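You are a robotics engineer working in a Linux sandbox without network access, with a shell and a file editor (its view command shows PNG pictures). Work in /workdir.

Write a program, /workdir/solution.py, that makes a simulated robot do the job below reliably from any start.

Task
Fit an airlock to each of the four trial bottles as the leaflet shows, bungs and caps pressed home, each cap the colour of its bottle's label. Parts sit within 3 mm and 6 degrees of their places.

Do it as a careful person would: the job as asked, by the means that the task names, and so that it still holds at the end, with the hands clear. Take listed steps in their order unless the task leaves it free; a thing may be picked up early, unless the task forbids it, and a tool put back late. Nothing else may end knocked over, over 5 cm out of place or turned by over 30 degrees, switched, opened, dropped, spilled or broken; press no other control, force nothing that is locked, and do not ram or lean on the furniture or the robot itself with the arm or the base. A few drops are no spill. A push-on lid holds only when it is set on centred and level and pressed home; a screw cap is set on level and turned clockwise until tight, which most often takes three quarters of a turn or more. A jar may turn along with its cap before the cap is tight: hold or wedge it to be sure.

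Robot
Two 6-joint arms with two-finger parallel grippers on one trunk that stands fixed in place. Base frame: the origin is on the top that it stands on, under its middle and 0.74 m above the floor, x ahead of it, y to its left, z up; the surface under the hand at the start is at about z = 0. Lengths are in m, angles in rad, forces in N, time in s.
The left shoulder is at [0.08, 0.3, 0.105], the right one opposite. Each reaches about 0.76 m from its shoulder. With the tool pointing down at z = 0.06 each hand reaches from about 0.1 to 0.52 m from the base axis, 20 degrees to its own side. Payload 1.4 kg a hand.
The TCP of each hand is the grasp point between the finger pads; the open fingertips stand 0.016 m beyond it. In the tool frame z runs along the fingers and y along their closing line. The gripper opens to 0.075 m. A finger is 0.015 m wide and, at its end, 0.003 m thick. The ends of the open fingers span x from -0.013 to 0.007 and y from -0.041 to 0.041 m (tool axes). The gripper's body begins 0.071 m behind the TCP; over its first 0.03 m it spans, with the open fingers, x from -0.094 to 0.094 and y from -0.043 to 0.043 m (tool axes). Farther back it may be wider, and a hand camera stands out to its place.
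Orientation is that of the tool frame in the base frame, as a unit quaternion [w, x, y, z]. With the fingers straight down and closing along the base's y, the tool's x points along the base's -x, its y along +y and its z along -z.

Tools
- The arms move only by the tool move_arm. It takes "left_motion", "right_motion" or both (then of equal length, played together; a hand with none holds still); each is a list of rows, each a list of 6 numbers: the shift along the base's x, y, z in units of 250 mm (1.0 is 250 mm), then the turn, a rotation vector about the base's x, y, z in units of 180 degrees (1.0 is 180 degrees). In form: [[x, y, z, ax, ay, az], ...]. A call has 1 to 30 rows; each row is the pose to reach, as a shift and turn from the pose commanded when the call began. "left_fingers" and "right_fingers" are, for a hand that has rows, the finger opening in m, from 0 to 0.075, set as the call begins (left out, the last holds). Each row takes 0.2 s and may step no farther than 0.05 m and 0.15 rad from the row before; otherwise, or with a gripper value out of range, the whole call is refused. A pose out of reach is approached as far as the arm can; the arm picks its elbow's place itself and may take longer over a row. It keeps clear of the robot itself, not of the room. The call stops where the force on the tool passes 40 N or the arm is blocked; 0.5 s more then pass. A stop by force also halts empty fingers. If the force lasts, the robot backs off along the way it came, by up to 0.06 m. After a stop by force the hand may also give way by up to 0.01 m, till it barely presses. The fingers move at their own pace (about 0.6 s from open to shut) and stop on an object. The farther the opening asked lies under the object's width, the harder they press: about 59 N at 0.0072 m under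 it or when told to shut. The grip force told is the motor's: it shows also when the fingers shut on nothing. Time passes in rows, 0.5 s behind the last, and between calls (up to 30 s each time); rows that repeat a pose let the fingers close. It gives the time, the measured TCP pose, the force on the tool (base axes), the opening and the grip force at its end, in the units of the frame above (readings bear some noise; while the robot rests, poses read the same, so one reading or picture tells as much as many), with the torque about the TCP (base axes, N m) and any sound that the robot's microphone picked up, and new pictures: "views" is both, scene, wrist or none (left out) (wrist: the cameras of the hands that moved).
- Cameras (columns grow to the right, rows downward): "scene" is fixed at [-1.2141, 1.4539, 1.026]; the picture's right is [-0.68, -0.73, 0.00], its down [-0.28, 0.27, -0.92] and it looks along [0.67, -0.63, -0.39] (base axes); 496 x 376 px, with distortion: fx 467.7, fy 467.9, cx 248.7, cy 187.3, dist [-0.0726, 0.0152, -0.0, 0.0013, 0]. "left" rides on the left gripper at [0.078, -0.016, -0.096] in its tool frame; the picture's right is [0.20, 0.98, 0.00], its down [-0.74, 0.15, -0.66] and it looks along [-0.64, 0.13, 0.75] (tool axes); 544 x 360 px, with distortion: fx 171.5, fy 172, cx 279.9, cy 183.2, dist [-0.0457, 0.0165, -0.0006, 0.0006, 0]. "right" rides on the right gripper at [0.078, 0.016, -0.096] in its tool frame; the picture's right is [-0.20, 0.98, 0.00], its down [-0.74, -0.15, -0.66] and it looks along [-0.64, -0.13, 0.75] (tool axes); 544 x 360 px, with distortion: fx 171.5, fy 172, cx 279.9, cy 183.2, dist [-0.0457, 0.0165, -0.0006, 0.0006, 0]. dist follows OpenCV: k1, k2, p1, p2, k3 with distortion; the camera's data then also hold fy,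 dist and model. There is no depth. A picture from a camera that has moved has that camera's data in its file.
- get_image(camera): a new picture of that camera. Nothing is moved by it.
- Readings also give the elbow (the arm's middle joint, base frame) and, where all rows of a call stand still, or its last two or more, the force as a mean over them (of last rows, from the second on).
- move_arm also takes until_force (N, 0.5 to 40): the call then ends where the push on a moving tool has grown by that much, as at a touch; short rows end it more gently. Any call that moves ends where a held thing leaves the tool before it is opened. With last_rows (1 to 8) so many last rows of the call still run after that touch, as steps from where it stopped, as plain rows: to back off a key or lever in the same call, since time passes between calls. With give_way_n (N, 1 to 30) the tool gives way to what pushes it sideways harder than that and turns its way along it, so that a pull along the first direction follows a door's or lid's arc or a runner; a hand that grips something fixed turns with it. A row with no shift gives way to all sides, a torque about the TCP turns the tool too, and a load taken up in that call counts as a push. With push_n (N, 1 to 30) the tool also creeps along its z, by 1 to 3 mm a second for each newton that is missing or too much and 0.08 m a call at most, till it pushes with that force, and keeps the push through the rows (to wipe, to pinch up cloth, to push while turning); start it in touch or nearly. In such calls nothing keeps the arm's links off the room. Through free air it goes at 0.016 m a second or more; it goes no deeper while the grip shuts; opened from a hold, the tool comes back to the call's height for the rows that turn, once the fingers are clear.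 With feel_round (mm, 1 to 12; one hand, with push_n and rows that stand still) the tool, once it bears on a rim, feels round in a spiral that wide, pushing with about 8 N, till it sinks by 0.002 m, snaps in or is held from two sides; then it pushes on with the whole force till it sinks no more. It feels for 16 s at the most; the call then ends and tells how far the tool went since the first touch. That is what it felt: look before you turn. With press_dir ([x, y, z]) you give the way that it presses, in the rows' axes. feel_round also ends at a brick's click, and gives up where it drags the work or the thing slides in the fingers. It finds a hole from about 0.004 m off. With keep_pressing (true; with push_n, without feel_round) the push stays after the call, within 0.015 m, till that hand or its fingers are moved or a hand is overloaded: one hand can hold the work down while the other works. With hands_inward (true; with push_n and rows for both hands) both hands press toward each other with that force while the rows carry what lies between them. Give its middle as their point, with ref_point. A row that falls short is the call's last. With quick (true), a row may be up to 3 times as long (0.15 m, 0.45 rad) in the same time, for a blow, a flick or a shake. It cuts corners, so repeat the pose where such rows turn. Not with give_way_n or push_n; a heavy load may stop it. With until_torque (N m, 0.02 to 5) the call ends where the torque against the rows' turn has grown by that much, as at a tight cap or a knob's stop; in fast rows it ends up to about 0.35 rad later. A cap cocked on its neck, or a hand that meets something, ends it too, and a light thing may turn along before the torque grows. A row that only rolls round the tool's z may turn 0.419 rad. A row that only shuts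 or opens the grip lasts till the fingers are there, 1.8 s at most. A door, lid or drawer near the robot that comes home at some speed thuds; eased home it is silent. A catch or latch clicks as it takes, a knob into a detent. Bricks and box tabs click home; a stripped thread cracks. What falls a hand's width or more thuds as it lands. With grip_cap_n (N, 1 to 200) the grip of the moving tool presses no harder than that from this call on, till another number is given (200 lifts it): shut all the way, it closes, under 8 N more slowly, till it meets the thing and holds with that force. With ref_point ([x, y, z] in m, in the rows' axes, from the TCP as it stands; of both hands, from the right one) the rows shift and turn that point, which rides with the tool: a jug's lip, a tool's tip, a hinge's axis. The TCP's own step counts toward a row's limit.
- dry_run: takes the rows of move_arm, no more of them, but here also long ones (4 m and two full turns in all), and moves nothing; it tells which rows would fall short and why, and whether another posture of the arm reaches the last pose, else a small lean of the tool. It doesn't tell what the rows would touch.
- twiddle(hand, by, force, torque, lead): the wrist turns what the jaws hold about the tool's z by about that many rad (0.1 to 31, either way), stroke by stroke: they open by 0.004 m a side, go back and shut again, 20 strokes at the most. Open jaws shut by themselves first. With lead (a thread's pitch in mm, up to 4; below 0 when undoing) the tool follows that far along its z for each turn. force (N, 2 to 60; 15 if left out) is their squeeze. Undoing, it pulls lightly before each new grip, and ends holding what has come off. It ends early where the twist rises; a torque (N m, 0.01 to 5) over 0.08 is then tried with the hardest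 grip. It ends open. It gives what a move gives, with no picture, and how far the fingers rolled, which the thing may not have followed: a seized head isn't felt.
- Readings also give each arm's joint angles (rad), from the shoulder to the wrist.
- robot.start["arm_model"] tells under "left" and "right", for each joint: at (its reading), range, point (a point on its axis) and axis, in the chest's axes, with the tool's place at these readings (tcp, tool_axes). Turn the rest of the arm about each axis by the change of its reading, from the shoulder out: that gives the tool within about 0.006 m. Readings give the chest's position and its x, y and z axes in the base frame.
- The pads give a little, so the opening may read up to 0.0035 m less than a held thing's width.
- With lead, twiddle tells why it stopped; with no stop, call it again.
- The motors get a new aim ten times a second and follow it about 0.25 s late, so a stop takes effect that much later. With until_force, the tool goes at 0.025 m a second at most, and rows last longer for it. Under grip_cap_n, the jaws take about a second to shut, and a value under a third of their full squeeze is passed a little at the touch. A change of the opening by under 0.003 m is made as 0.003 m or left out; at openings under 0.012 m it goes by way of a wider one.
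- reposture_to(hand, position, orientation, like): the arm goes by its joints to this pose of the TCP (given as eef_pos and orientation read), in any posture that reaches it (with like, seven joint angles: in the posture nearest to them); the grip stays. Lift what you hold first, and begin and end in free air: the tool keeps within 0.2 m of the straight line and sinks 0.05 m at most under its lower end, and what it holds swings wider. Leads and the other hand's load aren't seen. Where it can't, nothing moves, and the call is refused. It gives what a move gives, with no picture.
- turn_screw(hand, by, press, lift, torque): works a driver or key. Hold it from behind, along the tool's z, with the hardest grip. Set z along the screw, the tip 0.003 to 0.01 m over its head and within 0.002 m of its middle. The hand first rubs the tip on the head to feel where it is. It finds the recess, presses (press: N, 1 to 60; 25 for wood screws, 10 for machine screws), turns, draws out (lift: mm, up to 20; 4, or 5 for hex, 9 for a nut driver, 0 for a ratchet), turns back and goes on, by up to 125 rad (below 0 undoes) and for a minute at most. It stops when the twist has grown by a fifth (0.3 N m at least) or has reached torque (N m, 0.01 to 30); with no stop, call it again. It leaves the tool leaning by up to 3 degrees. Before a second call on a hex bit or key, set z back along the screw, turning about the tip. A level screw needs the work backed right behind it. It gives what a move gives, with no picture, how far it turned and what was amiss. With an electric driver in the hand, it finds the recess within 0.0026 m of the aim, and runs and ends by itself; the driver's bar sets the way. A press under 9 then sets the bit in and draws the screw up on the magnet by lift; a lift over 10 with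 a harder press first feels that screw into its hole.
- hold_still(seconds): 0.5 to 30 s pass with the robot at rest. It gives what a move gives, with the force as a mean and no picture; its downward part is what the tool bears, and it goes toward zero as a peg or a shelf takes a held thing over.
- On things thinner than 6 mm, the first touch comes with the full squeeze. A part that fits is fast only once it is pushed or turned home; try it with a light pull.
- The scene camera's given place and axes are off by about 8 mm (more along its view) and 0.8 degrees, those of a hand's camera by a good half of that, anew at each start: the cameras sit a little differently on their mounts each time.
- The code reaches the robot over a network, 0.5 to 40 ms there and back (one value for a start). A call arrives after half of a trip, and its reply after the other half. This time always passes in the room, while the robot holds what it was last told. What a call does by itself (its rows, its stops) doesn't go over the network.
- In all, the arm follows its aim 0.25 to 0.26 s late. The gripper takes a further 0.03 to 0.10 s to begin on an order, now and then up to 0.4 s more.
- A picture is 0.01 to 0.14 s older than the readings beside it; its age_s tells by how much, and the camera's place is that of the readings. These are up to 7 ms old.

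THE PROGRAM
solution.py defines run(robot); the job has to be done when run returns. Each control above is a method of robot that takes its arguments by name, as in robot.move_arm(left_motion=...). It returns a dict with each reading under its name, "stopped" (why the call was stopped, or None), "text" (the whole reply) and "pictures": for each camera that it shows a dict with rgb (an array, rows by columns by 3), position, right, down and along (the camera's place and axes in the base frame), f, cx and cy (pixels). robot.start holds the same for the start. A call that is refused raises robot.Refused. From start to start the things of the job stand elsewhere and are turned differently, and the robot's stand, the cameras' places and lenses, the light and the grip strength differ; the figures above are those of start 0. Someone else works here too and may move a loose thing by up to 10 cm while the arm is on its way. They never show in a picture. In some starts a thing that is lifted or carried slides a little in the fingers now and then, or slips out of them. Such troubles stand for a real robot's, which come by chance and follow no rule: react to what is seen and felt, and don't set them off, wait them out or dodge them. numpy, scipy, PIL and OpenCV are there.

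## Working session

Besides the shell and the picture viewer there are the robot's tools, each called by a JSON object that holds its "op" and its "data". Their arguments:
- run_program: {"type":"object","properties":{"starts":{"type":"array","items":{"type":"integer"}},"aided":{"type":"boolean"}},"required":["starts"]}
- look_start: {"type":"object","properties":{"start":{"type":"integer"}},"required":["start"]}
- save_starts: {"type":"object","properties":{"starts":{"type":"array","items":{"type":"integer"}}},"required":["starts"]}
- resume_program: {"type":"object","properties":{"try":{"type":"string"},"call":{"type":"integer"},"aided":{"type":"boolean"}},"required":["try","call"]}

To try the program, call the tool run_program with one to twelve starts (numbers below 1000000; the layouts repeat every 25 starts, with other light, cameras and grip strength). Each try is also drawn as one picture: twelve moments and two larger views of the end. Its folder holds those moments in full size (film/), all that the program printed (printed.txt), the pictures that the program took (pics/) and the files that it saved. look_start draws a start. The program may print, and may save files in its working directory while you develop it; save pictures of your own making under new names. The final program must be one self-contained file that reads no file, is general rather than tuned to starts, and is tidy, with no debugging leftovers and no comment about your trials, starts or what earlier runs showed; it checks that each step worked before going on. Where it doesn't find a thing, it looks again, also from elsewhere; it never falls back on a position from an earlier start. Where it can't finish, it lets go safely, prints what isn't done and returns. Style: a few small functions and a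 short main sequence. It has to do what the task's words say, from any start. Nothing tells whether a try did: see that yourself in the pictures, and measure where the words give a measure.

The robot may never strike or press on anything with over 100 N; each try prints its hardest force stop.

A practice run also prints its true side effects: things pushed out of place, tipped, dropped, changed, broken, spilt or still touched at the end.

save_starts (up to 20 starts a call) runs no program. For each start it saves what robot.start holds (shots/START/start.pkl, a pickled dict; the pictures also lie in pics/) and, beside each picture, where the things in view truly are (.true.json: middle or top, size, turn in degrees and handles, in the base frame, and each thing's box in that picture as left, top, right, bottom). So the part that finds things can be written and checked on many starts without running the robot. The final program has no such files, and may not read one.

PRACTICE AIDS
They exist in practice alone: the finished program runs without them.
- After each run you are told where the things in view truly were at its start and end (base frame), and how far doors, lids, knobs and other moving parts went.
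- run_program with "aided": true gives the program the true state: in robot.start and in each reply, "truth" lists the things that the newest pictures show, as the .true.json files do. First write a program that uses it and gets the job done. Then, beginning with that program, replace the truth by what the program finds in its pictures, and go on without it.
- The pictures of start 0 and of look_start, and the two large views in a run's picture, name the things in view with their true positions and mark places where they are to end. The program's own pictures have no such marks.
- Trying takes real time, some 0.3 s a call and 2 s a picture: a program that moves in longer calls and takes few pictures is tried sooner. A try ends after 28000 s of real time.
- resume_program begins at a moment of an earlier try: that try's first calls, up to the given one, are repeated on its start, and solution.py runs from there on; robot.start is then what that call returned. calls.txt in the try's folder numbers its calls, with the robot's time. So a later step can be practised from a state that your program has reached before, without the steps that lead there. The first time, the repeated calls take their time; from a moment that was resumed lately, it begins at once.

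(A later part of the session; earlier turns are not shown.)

```bash
cd /workdir; ls; wc -l src/*.py solution.py; cat dev/build.sh
```

```text
cache
dev
pics
runs
shots
solution.py
src
src_v1
start0
tmp
   128 src/a_geometry.py
   123 src/b_shapes.py
   213 src/c_vision.py
   217 src/d_parts.py
   191 src/e_arms.py
    46 src/f_routes.py
    26 src/g_survey.py
   102 src/h_grasps.py
   130 src/i_bench.py
   220 src/j_skills.py
    22 src/k_main.py
  1546 solution.py
  2964 total
#!/bin/bash
# usage: build.sh [dev tail files]
cd /workdir; python3 - "$@" <<'P'
import glob,sys
s='\n\n'.join(open(f).read() for f in sorted(glob.glob('src/*_*.py')))
for f in sys.argv[1:]: s+=open(f).read()
open('solution.py','w').write(s); compile(s,'solution.py','exec')
P
```

{"op": "run_program", "data": {"starts": [119,120,121,122,123,124,105,106,109,114,117,118], "aided": true}}

```text
start 119: the program ran to its end; ended at 1010 s after 531 calls; force stops 0; side effects: none; picture: runs/022_start119/film.png
truly, at the start (base frame, m): airlock body middle [0.211, 0.105, 0.026], turned 144.0 degrees; inner cup middle [0.217, -0.247, 0.028], turned 53.0 degrees; airlock body middle [0.24, 0.31, 0.026], turned 175.0 degrees; inner cup middle [0.347, -0.273, 0.028], turned 122.0 degrees; inner cup middle [0.229, -0.41, 0.028], turned 128.0 degrees; airlock body middle [0.487, 0.329, 0.026], turned -22.0 degrees; inner cup middle [0.423, -0.413, 0.028], turned 132.0 degrees; bored bung middle [0.319, 0.203, 0.025], turned -30.0 degrees; red airlock cap middle [0.323, -0.399, 0.017], turned -28.0 degrees; bored bung middle [0.294, 0.297, 0.025], turned 52.0 degrees; yellow airlock cap middle [0.291, -0.299, 0.017], turned 82.0 degrees; bored bung middle [0.509, 0.234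, 0.025], turned 1.0 degrees; green airlock cap middle [0.228, -0.327, 0.017], turned -152.0 degrees; blue airlock cap middle [0.458, -0.28, 0.017], turned -165.0 degrees; yeast trial stand middle [0.295, -0.05, 0.078], turned -90.0 degrees; black work board middle [0.355, -0.05, 0.018], turned -90.0 degrees
truly, at the end (base frame, m): airlock body middle [0.295, -0.01, 0.181], turned 101.0 degrees; inner cup middle [0.294, 0.069, 0.197], turned 20.0 degrees; airlock body middle [0.295, -0.17, 0.181], turned 57.0 degrees; inner cup middle [0.295, -0.01, 0.197], turned 72.0 degrees; airlock body middle [0.295, 0.07, 0.181], turned -21.0 degrees; airlock body middle [0.295, -0.09, 0.181], turned 85.0 degrees; bored bung middle [0.295, -0.17, 0.146], turned 10.0 degrees; red airlock cap middle [0.295, 0.07, 0.224], turned 83.0 degrees; bored bung middle [0.295, -0.09, 0.146], turned 1.0 degrees; yellow airlock cap middle [0.295, -0.01, 0.224], turned 73.0 degrees; bored bung middle [0.295, -0.01, 0.146], turned -98.0 degrees; green airlock cap middle [0.295, -0.09, 0.224], turned -148.0 degrees; bored bung middle [0.295, 0.07, 0.146], turned -16.0 degrees; blue airlock cap middle [0.295, -0.17, 0.224], turned 175.0 degrees; yeast trial stand middle [0.295, -0.05, 0.078], turned -90.0 degrees
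calls 531 time 1010 cpu 54 fitted 16

start 120: the program ran to its end; ended at 1637 s after 747 calls; force stops 0; side effects: none; picture: runs/022_start120/film.png
truly, at the start (base frame, m): airlock body middle [0.339, 0.388, 0.026], turned -8.0 degrees; inner cup middle [0.239, -0.237, 0.028], turned -39.0 degrees; airlock body middle [0.553, 0.373, 0.017], turned -58.0 degrees; inner cup middle [0.207, -0.096, 0.028], turned -153.0 degrees; airlock body middle [0.562, 0.335, 0.017], turned -54.0 degrees; inner cup middle [0.397, -0.194, 0.028], turned -6.0 degrees; airlock body middle [0.514, 0.456, 0.026], turned -60.0 degrees; inner cup middle [0.551, -0.264, 0.01], turned 93.0 degrees; bored bung middle [0.28, 0.335, 0.025], turned -168.0 degrees; red airlock cap middle [0.407, -0.292, 0.013], turned 137.0 degrees; bored bung middle [0.218, 0.434, 0.025], turned 42.0 degrees; yellow airlock cap middle [0.257, -0.29, 0.014], turned -1.0 degrees; bored bung middle [0.322, 0.464, 0.025], turned -168.0 degrees; green airlock cap middle [0.513, -0.172, 0.017], turned -150.0 degrees; bored bung middle [0.172, 0.361, 0.015], turned -96.0 degrees; blue airlock cap middle [0.188, -0.022, 0.014], turned -11.0 degrees
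truly, at the end (base frame, m): airlock body middle [0.295, 0.06, 0.181], turned 77.0 degrees; inner cup middle [0.297, 0.059, 0.197], turned -42.0 degrees; airlock body middle [0.295, 0.139, 0.181], turned -132.0 degrees; airlock body middle [0.562, 0.335, 0.017], turned -54.0 degrees; inner cup middle [0.293, 0.139, 0.197], turned -3.0 degrees; airlock body middle [0.295, -0.02, 0.181], turned 81.0 degrees; inner cup middle [0.551, -0.264, 0.01], turned 93.0 degrees; bored bung middle [0.295, 0.14, 0.146], turned -169.0 degrees; red airlock cap middle [0.407, -0.292, 0.013], turned 137.0 degrees; bored bung middle [0.295, 0.06, 0.146], turned -127.0 degrees; yellow airlock cap middle [0.295, 0.139, 0.224], turned 149.0 degrees; bored bung middle [0.295, -0.02, 0.146], turned -139.0 degrees; green airlock cap middle [0.295, 0.06, 0.224], turned -161.0 degrees; bored bung middle [0.295, 0.22, 0.146], turned 11.0 degrees; blue airlock cap middle [0.295, -0.02, 0.224], turned -72.0 degrees; yeast trial stand middle [0.295, 0.1, 0.078], turned -90.0 degrees
calls 747 time 1637 cpu 363 fitted 13

start 121: the program ran to its end; ended at 978 s after 508 calls; force stops 0; side effects: none; picture: runs/022_start121/film.png
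truly, at the start (base frame, m): airlock body middle [0.312, 0.342, 0.046], turned -14.0 degrees; inner cup middle [0.168, -0.251, 0.028], turned -29.0 degrees; airlock body middle [0.504, 0.261, 0.017], turned -49.0 degrees; inner cup middle [0.496, -0.435, 0.01], turned 80.0 degrees; airlock body middle [0.204, 0.218, 0.026], turned 134.0 degrees; inner cup middle [0.352, -0.455, 0.01], turned 177.0 degrees; airlock body middle [0.41, 0.343, 0.046], turned -53.0 degrees; inner cup middle [0.395, -0.27, 0.028], turned 168.0 degrees; bored bung middle [0.116, 0.034, 0.016], turned -85.0 degrees; red airlock cap middle [0.256, -0.405, 0.017], turned 135.0 degrees; bored bung middle [0.216, 0.292, 0.025], turned 67.0 degrees; yellow airlock cap middle [0.415, -0.378, 0.017], turned 149.0 degrees; bored bung middle [0.281, 0.198, 0.025], turned -143.0 degrees; green airlock cap middle [0.448, -0.311, 0.017], turned -110.0 degrees; bored bung middle [0.285, 0.281, 0.025], turned -173.0 degrees; blue airlock cap middle [0.214, -0.307, 0.017], turned 67.0 degrees
truly, at the end (base frame, m): airlock body middle [0.245, -0.17, 0.181], turned 2.0 degrees; inner cup middle [0.246, -0.089, 0.197], turned 32.0 degrees; airlock body middle [0.245, 0.07, 0.181], turned -167.0 degrees; inner cup middle [0.241, 0.07, 0.226], turned -82.0 degrees; airlock body middle [0.079, -0.009, 0.017], turned 119.0 degrees; inner cup middle [0.112, -0.165, 0.01], turned 39.0 degrees; airlock body middle [0.245, -0.091, 0.181], turned -52.0 degrees; bored bung middle [0.245, 0.07, 0.146], turned 118.0 degrees; red airlock cap middle [0.256, -0.405, 0.017], turned 135.0 degrees; bored bung middle [0.245, -0.17, 0.146], turned 89.0 degrees; yellow airlock cap middle [0.459, 0.031, 0.017], turned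 -16.0 degrees; bored bung middle [0.245, -0.09, 0.146], turned -178.0 degrees; green airlock cap middle [0.244, -0.091, 0.228], turned -103.0 degrees; bored bung middle [0.245, -0.01, 0.146], turned 103.0 degrees; blue airlock cap middle [0.245, -0.17, 0.224], turned 38.0 degrees; yeast trial stand middle [0.245, -0.05, 0.078], turned -90.0 degrees
nv = _umath_linalg.inv(a, signature=signature)
    raise LinAlgError("Singular matrix")
numpy.linalg.LinAlgError: Singular matrix

calls 508 time 978 cpu 68 fitted 14

start 122: the program ran to its end; ended at 1144 s after 572 calls; force stops 0; side effects: none; picture: runs/022_start122/film.png
truly, at the start (base frame, m): airlock body middle [0.395, 0.275, 0.056], turned -90.0 degrees; inner cup middle [0.229, -0.253, 0.028], turned -26.0 degrees; airlock body middle [0.132, 0.238, 0.017], turned -3.0 degrees; inner cup middle [0.176, -0.062, 0.01], turned 93.0 degrees; airlock body middle [0.522, 0.376, 0.046], turned 69.0 degrees; inner cup middle [0.422, -0.328, 0.028], turned -57.0 degrees; airlock body middle [0.301, 0.406, 0.026], turned -50.0 degrees; inner cup middle [0.322, -0.194, 0.028], turned -19.0 degrees; bored bung middle [0.232, 0.286, 0.025], turned 85.0 degrees; red airlock cap middle [0.434, -0.17, 0.017], turned -53.0 degrees; bored bung middle [0.3, 0.276, 0.025], turned -168.0 degrees; yellow airlock cap middle [0.26, -0.309, 0.017], turned -48.0 degrees; bored bung middle [0.408, 0.406, 0.025], turned 89.0 degrees; green airlock cap middle [0.419, -0.241, 0.017], turned 134.0 degrees; blue airlock cap middle [0.504, -0.329, 0.014], turned -162.0 degrees; black work board middle [0.355, 0.05, 0.018], turned -90.0 degrees
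truly, at the end (base frame, m): airlock body middle [0.295, 0.01, 0.181], turned -70.0 degrees; inner cup middle [0.295, 0.009, 0.197], turned 35.0 degrees; airlock body middle [0.295, 0.17, 0.181], turned -114.0 degrees; inner cup middle [0.296, 0.17, 0.197], turned -3.0 degrees; airlock body middle [0.295, -0.07, 0.181], turned 76.0 degrees; inner cup middle [0.293, -0.07, 0.197], turned -27.0 degrees; airlock body middle [0.295, 0.09, 0.181], turned 111.0 degrees; inner cup middle [0.295, 0.089, 0.197], turned -50.0 degrees; bored bung middle [0.295, 0.01, 0.146], turned 47.0 degrees; red airlock cap middle [0.295, 0.17, 0.224], turned -117.0 degrees; bored bung middle [0.295, 0.17, 0.146], turned -144.0 degrees; yellow airlock cap middle [0.295, 0.09, 0.224], turned 41.0 degrees; bored bung middle [0.295, 0.09, 0.146], turned 69.0 degrees; green airlock cap middle [0.295, 0.01, 0.224], turned -152.0 degrees; bored bung middle [0.295, -0.07, 0.146], turned -84.0 degrees; blue airlock cap middle [0.295, -0.07, 0.224], turned -72.0 degrees
calls 572 time 1144 cpu 128 fitted 16

start 123: the program ran to its end; ended at 1023 s after 538 calls; force stops 0; side effects: none; picture: runs/022_start123/film.png
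truly, at the start (base frame, m): airlock body middle [0.247, 0.178, 0.026], turned -15.0 degrees; inner cup middle [0.441, -0.392, 0.028], turned 160.0 degrees; airlock body middle [0.268, 0.343, 0.046], turned -111.0 degrees; inner cup middle [0.24, -0.267, 0.028], turned 1.0 degrees; airlock body middle [0.254, 0.273, 0.026], turned -91.0 degrees; inner cup middle [0.325, -0.383, 0.028], turned -115.0 degrees; airlock body middle [0.433, 0.304, 0.026], turned 60.0 degrees; inner cup middle [0.281, -0.31, 0.028], turned 14.0 degrees; bored bung middle [0.331, 0.313, 0.025], turned 43.0 degrees; red airlock cap middle [0.459, -0.311, 0.017], turned -174.0 degrees; bored bung middle [0.544, 0.276, 0.016], turned -79.0 degrees; yellow airlock cap middle [0.237, -0.398, 0.017], turned 91.0 degrees; bored bung middle [0.205, 0.142, 0.025], turned -178.0 degrees; green airlock cap middle [0.386, -0.41, 0.017], turned -24.0 degrees; bored bung middle [0.494, 0.325, 0.025], turned -141.0 degrees; blue airlock cap middle [0.377, -0.317, 0.017], turned -135.0 degrees
truly, at the end (base frame, m): airlock body middle [0.295, -0.01, 0.181], turned 178.0 degrees; airlock body middle [0.295, -0.17, 0.181], turned -133.0 degrees; inner cup middle [0.294, 0.069, 0.197], turned -22.0 degrees; airlock body middle [0.295, 0.07, 0.181], turned -10.0 degrees; airlock body middle [0.295, -0.09, 0.181], turned 72.0 degrees; inner cup middle [0.295, -0.011, 0.197], turned 4.0 degrees; bored bung middle [0.295, -0.01, 0.146], turned -29.0 degrees; red airlock cap middle [0.295, 0.07, 0.224], turned -44.0 degrees; bored bung middle [0.295, 0.07, 0.146], turned -63.0 degrees; yellow airlock cap middle [0.295, -0.01, 0.224], turned 111.0 degrees; bored bung middle [0.295, -0.17, 0.146], turned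 -103.0 degrees; green airlock cap middle [0.295, -0.09, 0.224], turned 66.0 degrees; bored bung middle [0.295, -0.09, 0.146], turned 78.0 degrees; blue airlock cap middle [0.295, -0.17, 0.224], turned -56.0 degrees; yeast trial stand middle [0.295, -0.05, 0.078], turned -90.0 degrees
calls 538 time 1024 cpu 59 fitted 16

start 124: the program ran to its end; ended at 994 s after 519 calls; force stops 0; side effects: none; picture: runs/022_start124/film.png
truly, at the start (base frame, m): airlock body middle [0.156, 0.211, 0.017], turned -28.0 degrees; airlock body middle [0.351, 0.33, 0.026], turned -48.0 degrees; inner cup middle [0.254, -0.423, 0.028], turned -7.0 degrees; airlock body middle [0.452, 0.307, 0.026], turned -146.0 degrees; inner cup middle [0.407, -0.277, 0.028], turned 23.0 degrees; airlock body middle [0.523, 0.228, 0.027], turned 116.0 degrees; inner cup middle [0.275, -0.303, 0.028], turned -25.0 degrees; bored bung middle [0.203, 0.092, 0.025], turned 136.0 degrees; red airlock cap middle [0.337, -0.271, 0.017], turned 125.0 degrees; bored bung middle [0.172, 0.277, 0.015], turned -126.0 degrees; yellow airlock cap middle [0.486, -0.418, 0.017], turned 23.0 degrees; bored bung middle [0.285, 0.284, 0.025], turned -46.0 degrees; green airlock cap middle [0.495, -0.335, 0.017], turned -117.0 degrees; bored bung middle [0.343, 0.23, 0.025], turned -89.0 degrees; blue airlock cap middle [0.381, -0.364, 0.017], turned 47.0 degrees; yeast trial stand middle [0.295, -0.05, 0.078], turned -90.0 degrees
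truly, at the end (base frame, m): airlock body middle [0.295, 0.07, 0.181], turned -144.0 degrees; inner cup middle [0.292, -0.01, 0.197], turned 45.0 degrees; airlock body middle [0.295, -0.01, 0.181], turned -5.0 degrees; inner cup middle [0.294, -0.17, 0.197], turned 71.0 degrees; airlock body middle [0.295, -0.17, 0.181], turned 53.0 degrees; inner cup middle [0.294, -0.089, 0.197], turned 41.0 degrees; airlock body middle [0.295, -0.09, 0.181], turned -44.0 degrees; inner cup middle [0.294, 0.069, 0.197], turned -25.0 degrees; bored bung middle [0.295, -0.17, 0.146], turned -139.0 degrees; red airlock cap middle [0.295, 0.07, 0.224], turned 105.0 degrees; bored bung middle [0.295, 0.07, 0.146], turned 18.0 degrees; yellow airlock cap middle [0.295, -0.01, 0.224], turned 82.0 degrees; bored bung middle [0.295, -0.01, 0.146], turned -174.0 degrees; green airlock cap middle [0.295, -0.09, 0.224], turned -17.0 degrees; bored bung middle [0.295, -0.09, 0.146], turned -113.0 degrees; blue airlock cap middle [0.295, -0.17, 0.224], turned -15.0 degrees
calls 519 time 994 cpu 68 fitted 16

start 105: the program ran to its end; ended at 974 s after 509 calls; force stops 0; side effects: none; picture: runs/022_start105/film.png
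truly, at the start (base frame, m): airlock body middle [0.242, 0.317, 0.026], turned -70.0 degrees; inner cup middle [0.218, -0.206, 0.028], turned 117.0 degrees; airlock body middle [0.335, 0.317, 0.026], turned -100.0 degrees; inner cup middle [0.392, -0.414, 0.028], turned 98.0 degrees; airlock body middle [0.465, 0.175, 0.056], turned -90.0 degrees; inner cup middle [0.454, -0.317, 0.028], turned 108.0 degrees; airlock body middle [0.36, 0.207, 0.037], turned -25.0 degrees; inner cup middle [0.286, -0.35, 0.028], turned -15.0 degrees; bored bung middle [0.544, 0.324, 0.015], turned -84.0 degrees; red airlock cap middle [0.377, -0.281, 0.017], turned 135.0 degrees; bored bung middle [0.282, 0.213, 0.025], turned 2.0 degrees; yellow airlock cap middle [0.452, -0.441, 0.013], turned -34.0 degrees; bored bung middle [0.46, 0.323, 0.025], turned 108.0 degrees; green airlock cap middle [0.247, -0.41, 0.017], turned -168.0 degrees; bored bung middle [0.341, 0.236, 0.025], turned 147.0 degrees; blue airlock cap middle [0.464, -0.375, 0.017], turned 13.0 degrees
truly, at the end (base frame, m): airlock body middle [0.295, 0.07, 0.181], turned 153.0 degrees; inner cup middle [0.293, 0.072, 0.197], turned -174.0 degrees; airlock body middle [0.295, -0.09, 0.181], turned 77.0 degrees; inner cup middle [0.294, -0.168, 0.197], turned 150.0 degrees; airlock body middle [0.295, -0.17, 0.181], turned -42.0 degrees; inner cup middle [0.294, -0.011, 0.197], turned -162.0 degrees; airlock body middle [0.295, -0.01, 0.181], turned 117.0 degrees; inner cup middle [0.295, -0.087, 0.197], turned 54.0 degrees; bored bung middle [0.295, 0.07, 0.146], turned -53.0 degrees; red airlock cap middle [0.295, 0.07, 0.224], turned 115.0 degrees; bored bung middle [0.295, -0.17, 0.146], turned 9.0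 degrees; yellow airlock cap middle [0.295, -0.01, 0.224], turned 124.0 degrees; bored bung middle [0.295, -0.09, 0.146], turned 25.0 degrees; green airlock cap middle [0.295, -0.09, 0.224], turned -178.0 degrees; bored bung middle [0.295, -0.01, 0.146], turned 72.0 degrees; blue airlock cap middle [0.295, -0.17, 0.224], turned 93.0 degrees
calls 509 time 974 cpu 58 fitted 16

start 106: the program ran to its end; ended at 1021 s after 540 calls; force stops 0; side effects: none; picture: runs/022_start106/film.png
truly, at the start (base frame, m): airlock body middle [0.215, 0.416, 0.026], turned 65.0 degrees; inner cup middle [0.387, -0.19, 0.028], turned 146.0 degrees; airlock body middle [0.306, 0.408, 0.026], turned 3.0 degrees; inner cup middle [0.309, -0.18, 0.028], turned -85.0 degrees; airlock body middle [0.177, 0.279, 0.017], turned -101.0 degrees; inner cup middle [0.286, -0.224, 0.028], turned 163.0 degrees; airlock body middle [0.497, 0.368, 0.026], turned -120.0 degrees; inner cup middle [0.218, -0.064, 0.028], turned 59.0 degrees; bored bung middle [0.364, 0.448, 0.015], turned -148.0 degrees; red airlock cap middle [0.465, -0.175, 0.017], turned -90.0 degrees; bored bung middle [0.329, 0.291, 0.025], turned -101.0 degrees; yellow airlock cap middle [0.243, -0.32, 0.017], turned 39.0 degrees; bored bung middle [0.417, 0.459, 0.016], turned -180.0 degrees; green airlock cap middle [0.483, -0.296, 0.017], turned -144.0 degrees; bored bung middle [0.201, 0.161, 0.025], turned -71.0 degrees; blue airlock cap middle [0.404, -0.253, 0.017], turned -128.0 degrees
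truly, at the end (base frame, m): airlock body middle [0.295, 0.01, 0.181], turned 88.0 degrees; inner cup middle [0.294, -0.069, 0.197], turned 167.0 degrees; airlock body middle [0.295, -0.07, 0.181], turned 105.0 degrees; red airlock cap middle [0.473, -0.136, 0.017], turned -56.0 degrees; bored bung middle [0.295, 0.01, 0.146], turned -24.0 degrees; green airlock cap middle [0.295, 0.01, 0.224], turned -173.0 degrees; bored bung middle [0.295, -0.07, 0.146], turned -152.0 degrees; blue airlock cap middle [0.295, -0.07, 0.224], turned -28.0 degrees; black work board middle [0.355, 0.05, 0.018], turned -90.0 degrees; yeast trial stand middle [0.295, 0.05, 0.078], turned -90.0 degrees; airlock leaflet middle [0.628, 0.048, 0.133], turned -89.0 degrees
nv = _umath_linalg.inv(a, signature=signature)
    raise LinAlgError("Singular matrix")
numpy.linalg.LinAlgError: Singular matrix

calls 540 time 1021 cpu 84 fitted 15

start 109: the program ran to its end; ended at 1015 s after 522 calls; force stops 0; side effects: none; picture: runs/022_start109/film.png
truly, at the start (base frame, m): airlock body middle [0.474, 0.402, 0.026], turned -136.0 degrees; inner cup middle [0.206, 0.152, 0.028], turned -149.0 degrees; airlock body middle [0.328, 0.413, 0.026], turned -48.0 degrees; inner cup middle [0.319, -0.215, 0.028], turned 97.0 degrees; airlock body middle [0.256, 0.424, 0.026], turned -103.0 degrees; inner cup middle [0.166, -0.067, 0.01], turned 89.0 degrees; airlock body middle [0.566, 0.368, 0.017], turned -47.0 degrees; inner cup middle [0.447, -0.315, 0.028], turned 139.0 degrees; bored bung middle [0.226, 0.308, 0.025], turned -46.0 degrees; red airlock cap middle [0.371, -0.227, 0.017], turned 84.0 degrees; bored bung middle [0.373, 0.487, 0.016], turned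 -145.0 degrees; yellow airlock cap middle [0.348, -0.304, 0.017], turned -118.0 degrees; bored bung middle [0.284, 0.283, 0.025], turned 169.0 degrees; green airlock cap middle [0.248, -0.312, 0.017], turned 151.0 degrees; bored bung middle [0.294, 0.351, 0.025], turned 24.0 degrees; blue airlock cap middle [0.455, -0.237, 0.017], turned 135.0 degrees
truly, at the end (base frame, m): airlock body middle [0.295, -0.07, 0.181], turned 106.0 degrees; airlock body middle [0.295, 0.09, 0.181], turned -91.0 degrees; inner cup middle [0.295, 0.092, 0.197], turned 98.0 degrees; airlock body middle [0.295, 0.01, 0.181], turned 74.0 degrees; inner cup middle [0.295, 0.169, 0.197], turned -146.0 degrees; airlock body middle [0.295, 0.17, 0.181], turned 136.0 degrees; bored bung middle [0.295, -0.07, 0.146], turned -100.0 degrees; red airlock cap middle [0.295, 0.17, 0.224], turned 86.0 degrees; bored bung middle [0.295, 0.17, 0.146], turned 20.0 degrees; yellow airlock cap middle [0.295, 0.09, 0.224], turned -79.0 degrees; bored bung middle [0.295, 0.09, 0.146], turned 172.0 degrees; green airlock cap middle [0.295, 0.01, 0.224], turned 151.0 degrees; bored bung middle [0.295, 0.01, 0.146], turned 6.0 degrees; blue airlock cap middle [0.295, -0.07, 0.224], turned -146.0 degrees; yeast trial stand middle [0.295, 0.05, 0.078], turned -90.0 degrees; black work board middle [0.355, 0.05, 0.018], turned -90.0 degrees
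calls 522 time 1015 cpu 65 fitted 16

start 114: the program ran to its end; ended at 1203 s after 620 calls; force stops 1, the hardest at 43 N; side effects: none; picture: runs/022_start114/film.png
truly, at the start (base frame, m): airlock body middle [0.245, 0.441, 0.046], turned 173.0 degrees; inner cup middle [0.176, -0.163, 0.01], turned -87.0 degrees; airlock body middle [0.391, 0.382, 0.026], turned 98.0 degrees; inner cup middle [0.328, -0.288, 0.028], turned -39.0 degrees; airlock body middle [0.205, 0.273, 0.026], turned 25.0 degrees; inner cup middle [0.398, -0.349, 0.01], turned -1.0 degrees; airlock body middle [0.331, 0.396, 0.026], turned 148.0 degrees; inner cup middle [0.408, -0.282, 0.028], turned -127.0 degrees; bored bung middle [0.174, 0.188, 0.015], turned 72.0 degrees; red airlock cap middle [0.464, -0.234, 0.017], turned 69.0 degrees; bored bung middle [0.207, 0.347, 0.025], turned 45.0 degrees; yellow airlock cap middle [0.389, -0.211, 0.017], turned 149.0 degrees; bored bung middle [0.327, 0.308, 0.025], turned 127.0 degrees; green airlock cap middle [0.314, -0.227, 0.017], turned -121.0 degrees; bored bung middle [0.474, 0.419, 0.025], turned -177.0 degrees; blue airlock cap middle [0.472, -0.32, 0.017], turned 25.0 degrees
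truly, at the end (base frame, m): airlock body middle [0.295, -0.07, 0.181], turned 120.0 degrees; inner cup middle [0.296, 0.088, 0.197], turned 156.0 degrees; airlock body middle [0.295, 0.17, 0.181], turned -9.0 degrees; inner cup middle [0.294, 0.009, 0.197], turned 81.0 degrees; airlock body middle [0.295, 0.089, 0.181], turned 116.0 degrees; inner cup middle [0.298, 0.169, 0.197], turned 83.0 degrees; airlock body middle [0.295, 0.01, 0.181], turned 68.0 degrees; bored bung middle [0.295, 0.17, 0.146], turned 121.0 degrees; red airlock cap middle [0.295, 0.17, 0.224], turned 41.0 degrees; bored bung middle [0.295, -0.07, 0.146], turned -122.0 degrees; yellow airlock cap middle [0.295, 0.089, 0.224], turned 119.0 degrees; bored bung middle [0.295, 0.09, 0.146], turned 53.0 degrees; green airlock cap middle [0.295, 0.01, 0.224], turned -52.0 degrees; bored bung middle [0.295, 0.01, 0.146], turned 75.0 degrees; blue airlock cap middle [0.295, -0.07, 0.224], turned 45.0 degrees; yeast trial stand middle [0.295, 0.05, 0.078], turned -90.0 degrees
calls 620 time 1203 cpu 79 fitted 16

start 117: the program ran to its end; ended at 1207 s after 583 calls; force stops 0; side effects: none; picture: runs/022_start117/film.png
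truly, at the start (base frame, m): airlock body middle [0.273, 0.321, 0.026], turned 47.0 degrees; inner cup middle [0.26, -0.152, 0.028], turned -121.0 degrees; airlock body middle [0.219, 0.41, 0.026], turned 32.0 degrees; inner cup middle [0.44, -0.355, 0.019], turned -48.0 degrees; airlock body middle [0.446, 0.436, 0.046], turned 117.0 degrees; inner cup middle [0.247, -0.234, 0.028], turned 108.0 degrees; airlock body middle [0.579, 0.319, 0.017], turned -63.0 degrees; inner cup middle [0.233, -0.314, 0.028], turned -15.0 degrees; bored bung middle [0.336, 0.378, 0.025], turned 171.0 degrees; red airlock cap middle [0.205, -0.065, 0.017], turned 67.0 degrees; yellow airlock cap middle [0.376, -0.179, 0.017], turned 95.0 degrees; bored bung middle [0.513, 0.365, 0.025], turned -98.0 degrees; green airlock cap middle [0.51, -0.296, 0.017], turned 15.0 degrees; bored bung middle [0.167, 0.326, 0.015], turned 128.0 degrees; blue airlock cap middle [0.331, -0.3, 0.017], turned -173.0 degrees; black work board middle [0.355, 0.05, 0.018], turned -90.0 degrees
truly, at the end (base frame, m): airlock body middle [0.295, 0.09, 0.181], turned 94.0 degrees; inner cup middle [0.295, 0.169, 0.197], turned -110.0 degrees; airlock body middle [0.295, 0.01, 0.181], turned -13.0 degrees; inner cup middle [0.296, 0.088, 0.197], turned -40.0 degrees; airlock body middle [0.295, -0.07, 0.181], turned 100.0 degrees; inner cup middle [0.295, 0.009, 0.197], turned 117.0 degrees; airlock body middle [0.295, 0.17, 0.181], turned -106.0 degrees; inner cup middle [0.292, -0.072, 0.197], turned 95.0 degrees; bored bung middle [0.295, -0.07, 0.146], turned 142.0 degrees; red airlock cap middle [0.295, 0.17, 0.224], turned 17.0 degrees; bored bung middle [0.295, 0.09, 0.146], turned 155.0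 degrees; yellow airlock cap middle [0.295, 0.09, 0.224], turned 65.0 degrees; bored bung middle [0.295, 0.01, 0.146], turned 124.0 degrees; green airlock cap middle [0.295, 0.01, 0.224], turned 156.0 degrees; bored bung middle [0.295, 0.17, 0.146], turned -116.0 degrees; blue airlock cap middle [0.295, -0.07, 0.224], turned -172.0 degrees
calls 583 time 1208 cpu 159 fitted 16

start 118: the program ran to its end; ended at 967 s after 499 calls; force stops 1, the hardest at 40 N; side effects: none; picture: runs/022_start118/film.png
truly, at the start (base frame, m): airlock body middle [0.494, 0.301, 0.026], turned 23.0 degrees; inner cup middle [0.328, -0.452, 0.01], turned 3.0 degrees; airlock body middle [0.53, 0.183, 0.017], turned 112.0 degrees; inner cup middle [0.255, -0.408, 0.028], turned 117.0 degrees; airlock body middle [0.247, 0.228, 0.026], turned 74.0 degrees; inner cup middle [0.313, -0.366, 0.028], turned -41.0 degrees; airlock body middle [0.465, 0.245, 0.056], turned -90.0 degrees; bored bung middle [0.301, 0.297, 0.025], turned -167.0 degrees; red airlock cap middle [0.465, -0.275, 0.017], turned -90.0 degrees; bored bung middle [0.421, 0.326, 0.025], turned -12.0 degrees; yellow airlock cap middle [0.487, -0.417, 0.017], turned 35.0 degrees; bored bung middle [0.315, 0.175, 0.025], turned -90.0 degrees; green airlock cap middle [0.318, -0.285, 0.017], turned 10.0 degrees; bored bung middle [0.364, 0.213, 0.025], turned 175.0 degrees; blue airlock cap middle [0.393, -0.402, 0.017], turned -74.0 degrees; yeast trial stand middle [0.295, -0.05, 0.078], turned -90.0 degrees
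truly, at the end (base frame, m): airlock body middle [0.295, -0.01, 0.181], turned 25.0 degrees; inner cup middle [0.328, -0.452, 0.01], turned 3.0 degrees; airlock body middle [0.295, 0.07, 0.181], turned -27.0 degrees; inner cup middle [0.295, -0.011, 0.197], turned -163.0 degrees; airlock body middle [0.295, -0.17, 0.181], turned 78.0 degrees; inner cup middle [0.294, -0.17, 0.197], turned 1.0 degrees; airlock body middle [0.465, 0.245, 0.056], turned 165.0 degrees; inner cup middle [0.296, 0.071, 0.197], turned -15.0 degrees; bored bung middle [0.295, -0.09, 0.146], turned 153.0 degrees; red airlock cap middle [0.465, -0.275, 0.017], turned -90.0 degrees; bored bung middle [0.295, -0.17, 0.146], turned -48.0 degrees; yellow airlock cap middle [0.487, -0.417, 0.017], turned 35.0 degrees; bored bung middle [0.295, 0.07, 0.146], turned -87.0 degrees; green airlock cap middle [0.318, -0.285, 0.017], turned 10.0 degrees; bored bung middle [0.295, -0.01, 0.146], turned 159.0 degrees; blue airlock cap middle [0.456, -0.332, 0.017], turned -60.0 degrees
nv = _umath_linalg.inv(a, signature=signature)
    raise LinAlgError("Singular matrix")
numpy.linalg.LinAlgError: Singular matrix

calls 499 time 967 cpu 161 fitted 10
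```

```bash
cd /workdir; python3 dev/sum.py 022 2>&1 | cut -c1-220 | head -80; tail -22 runs/022_start121/printed.txt | cut -c1-160
```

```text
start105 c506 fit 16 slidefail 1 regrip 0 detour 0 replan 1 looks 4 alone 0 cups [-2,2] [-1,-1] [0,3] [-1,2] rack 0 0 -90.0
      c224 1x the body is not where it was seen
start106 numpy.li fit 15 slidefail 2 regrip 0 detour 4 replan 1 looks 4 alone 0 cups [-2,0] [0,1] [-2,0] [-1,1] rack -1 0 -90.0
      c272 1x the fingers came down on something
      c280 1x the left arm was held up (it fell short)
      c536 1x the cap is not where it was seen
      c540 1x neither hand can get at the part
      
           ainv = _umath_linalg.inv(a, signature=signature)
           raise LinAlgError("Singular matrix")
       numpy.linalg.LinAlgError: Singular matrix
start109 c518 fit 16 slidefail 0 regrip 0 detour 2 replan 0 looks 3 alone 0 cups [0,-1] [0,2] [0,1] [-1,0] rack 0 0 -90.0
      c117 1x the bung is not where it was seen
start114 c616 fit 16 slidefail 1 regrip 1 detour 3 replan 8 looks 5 alone 0 cups [3,-1] [1,-2] [-1,-1] [-1,0] rack 0 0 -90.0
      c139 1x the fingers did not get the bung
      c142 1x the left arm was held up (it fell short)
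      c187 1x the left arm was held up (the bung has slipped)
      c437 1x the right arm was held up (it fell short)
start117 c580 fit 16 slidefail 2 regrip 0 detour 11 replan 4 looks 2 alone 0 cups [0,-1] [1,-2] [0,-1] [-3,-2] rack 0 0 -90.0
      c293 8x there is no free way for the left arm
      c405 1x the cup lies badly in the fingers
start118 numpy.li fit 10 slidefail 1 regrip 0 detour 4 replan 2 looks 21 alone 0 cups [1,1] [0,-1] - [-1,0] rack 0 0 -90.0
      c169 1x the body is not where it was seen
      c174 2x the left arm was held up (it fell short)
      c210 12x the fingers came down on something
      c282 1x the left arm was held up (stopped in row 4 (left hand): the 
      c359 1x the left arm was held up (stopped in row 6 (left hand): the 
      c495 1x the cap is not where it was seen
      
           ainv = _umath_linalg.inv(a, signature=signature)
           raise LinAlgError("Singular matrix")
       numpy.linalg.LinAlgError: Singular matrix
start119 c527 fit 16 slidefail 2 regrip 2 detour 0 replan 0 looks 2 alone 0 cups [-1,-1] [0,0] [0,-1] [-1,3] rack 0 0 -90.0
start120 c743 fit 13 slidefail 2 regrip 0 detour 5 replan 1 looks 109 alone 0 cups - - - - rack
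      c222 2x the fingers did not get the body
      c309 2x the body is not where it was seen
      c338 8x no body is in sight
      c349 2x the left arm was held up (it fell short)
start121 numpy.li fit 14 slidefail 1 regrip 0 detour 3 replan 1 looks 4 alone 0 cups [-4,0] [5,3] [1,1] [-1,0] rack 0 0 -90.0
      c87 1x the bung is not where it was seen
      c501 1x the fingers did not get the cap
      c508 1x neither hand can get at the part
      
           ainv = _umath_linalg.inv(a, signature=signature)
           raise LinAlgError("Singular matrix")
       numpy.linalg.LinAlgError: Singular matrix
start122 c568 fit 16 slidefail 1 regrip 0 detour 9 replan 3 looks 5 alone 0 cups [1,0] [0,-1] [0,-1] [-2,0] rack 0 0 -90.0
      c235 3x the fingers came down on something
      c240 6x the left arm was held up (it fell short)
start123 c535 fit 16 slidefail 2 regrip 0 detour 1 replan 0 looks 2 alone 0 cups [-1,-1] [0,-1] [1,-2] [-2,1] rack 0 0 -90.0
start124 c516 fit 16 slidefail 1 regrip 0 detour 2 replan 1 looks 2 alone 0 cups [-1,-1] [-3,0] [-1,1] [-1,0] rack 0 0 -90.0
nv = _umath_linalg.inv(a, signature=signature)
    raise LinAlgError("Singular matrix")
numpy.linalg.LinAlgError: Singular matrix

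calls 508 time 978 cpu 68 fitted 14
```

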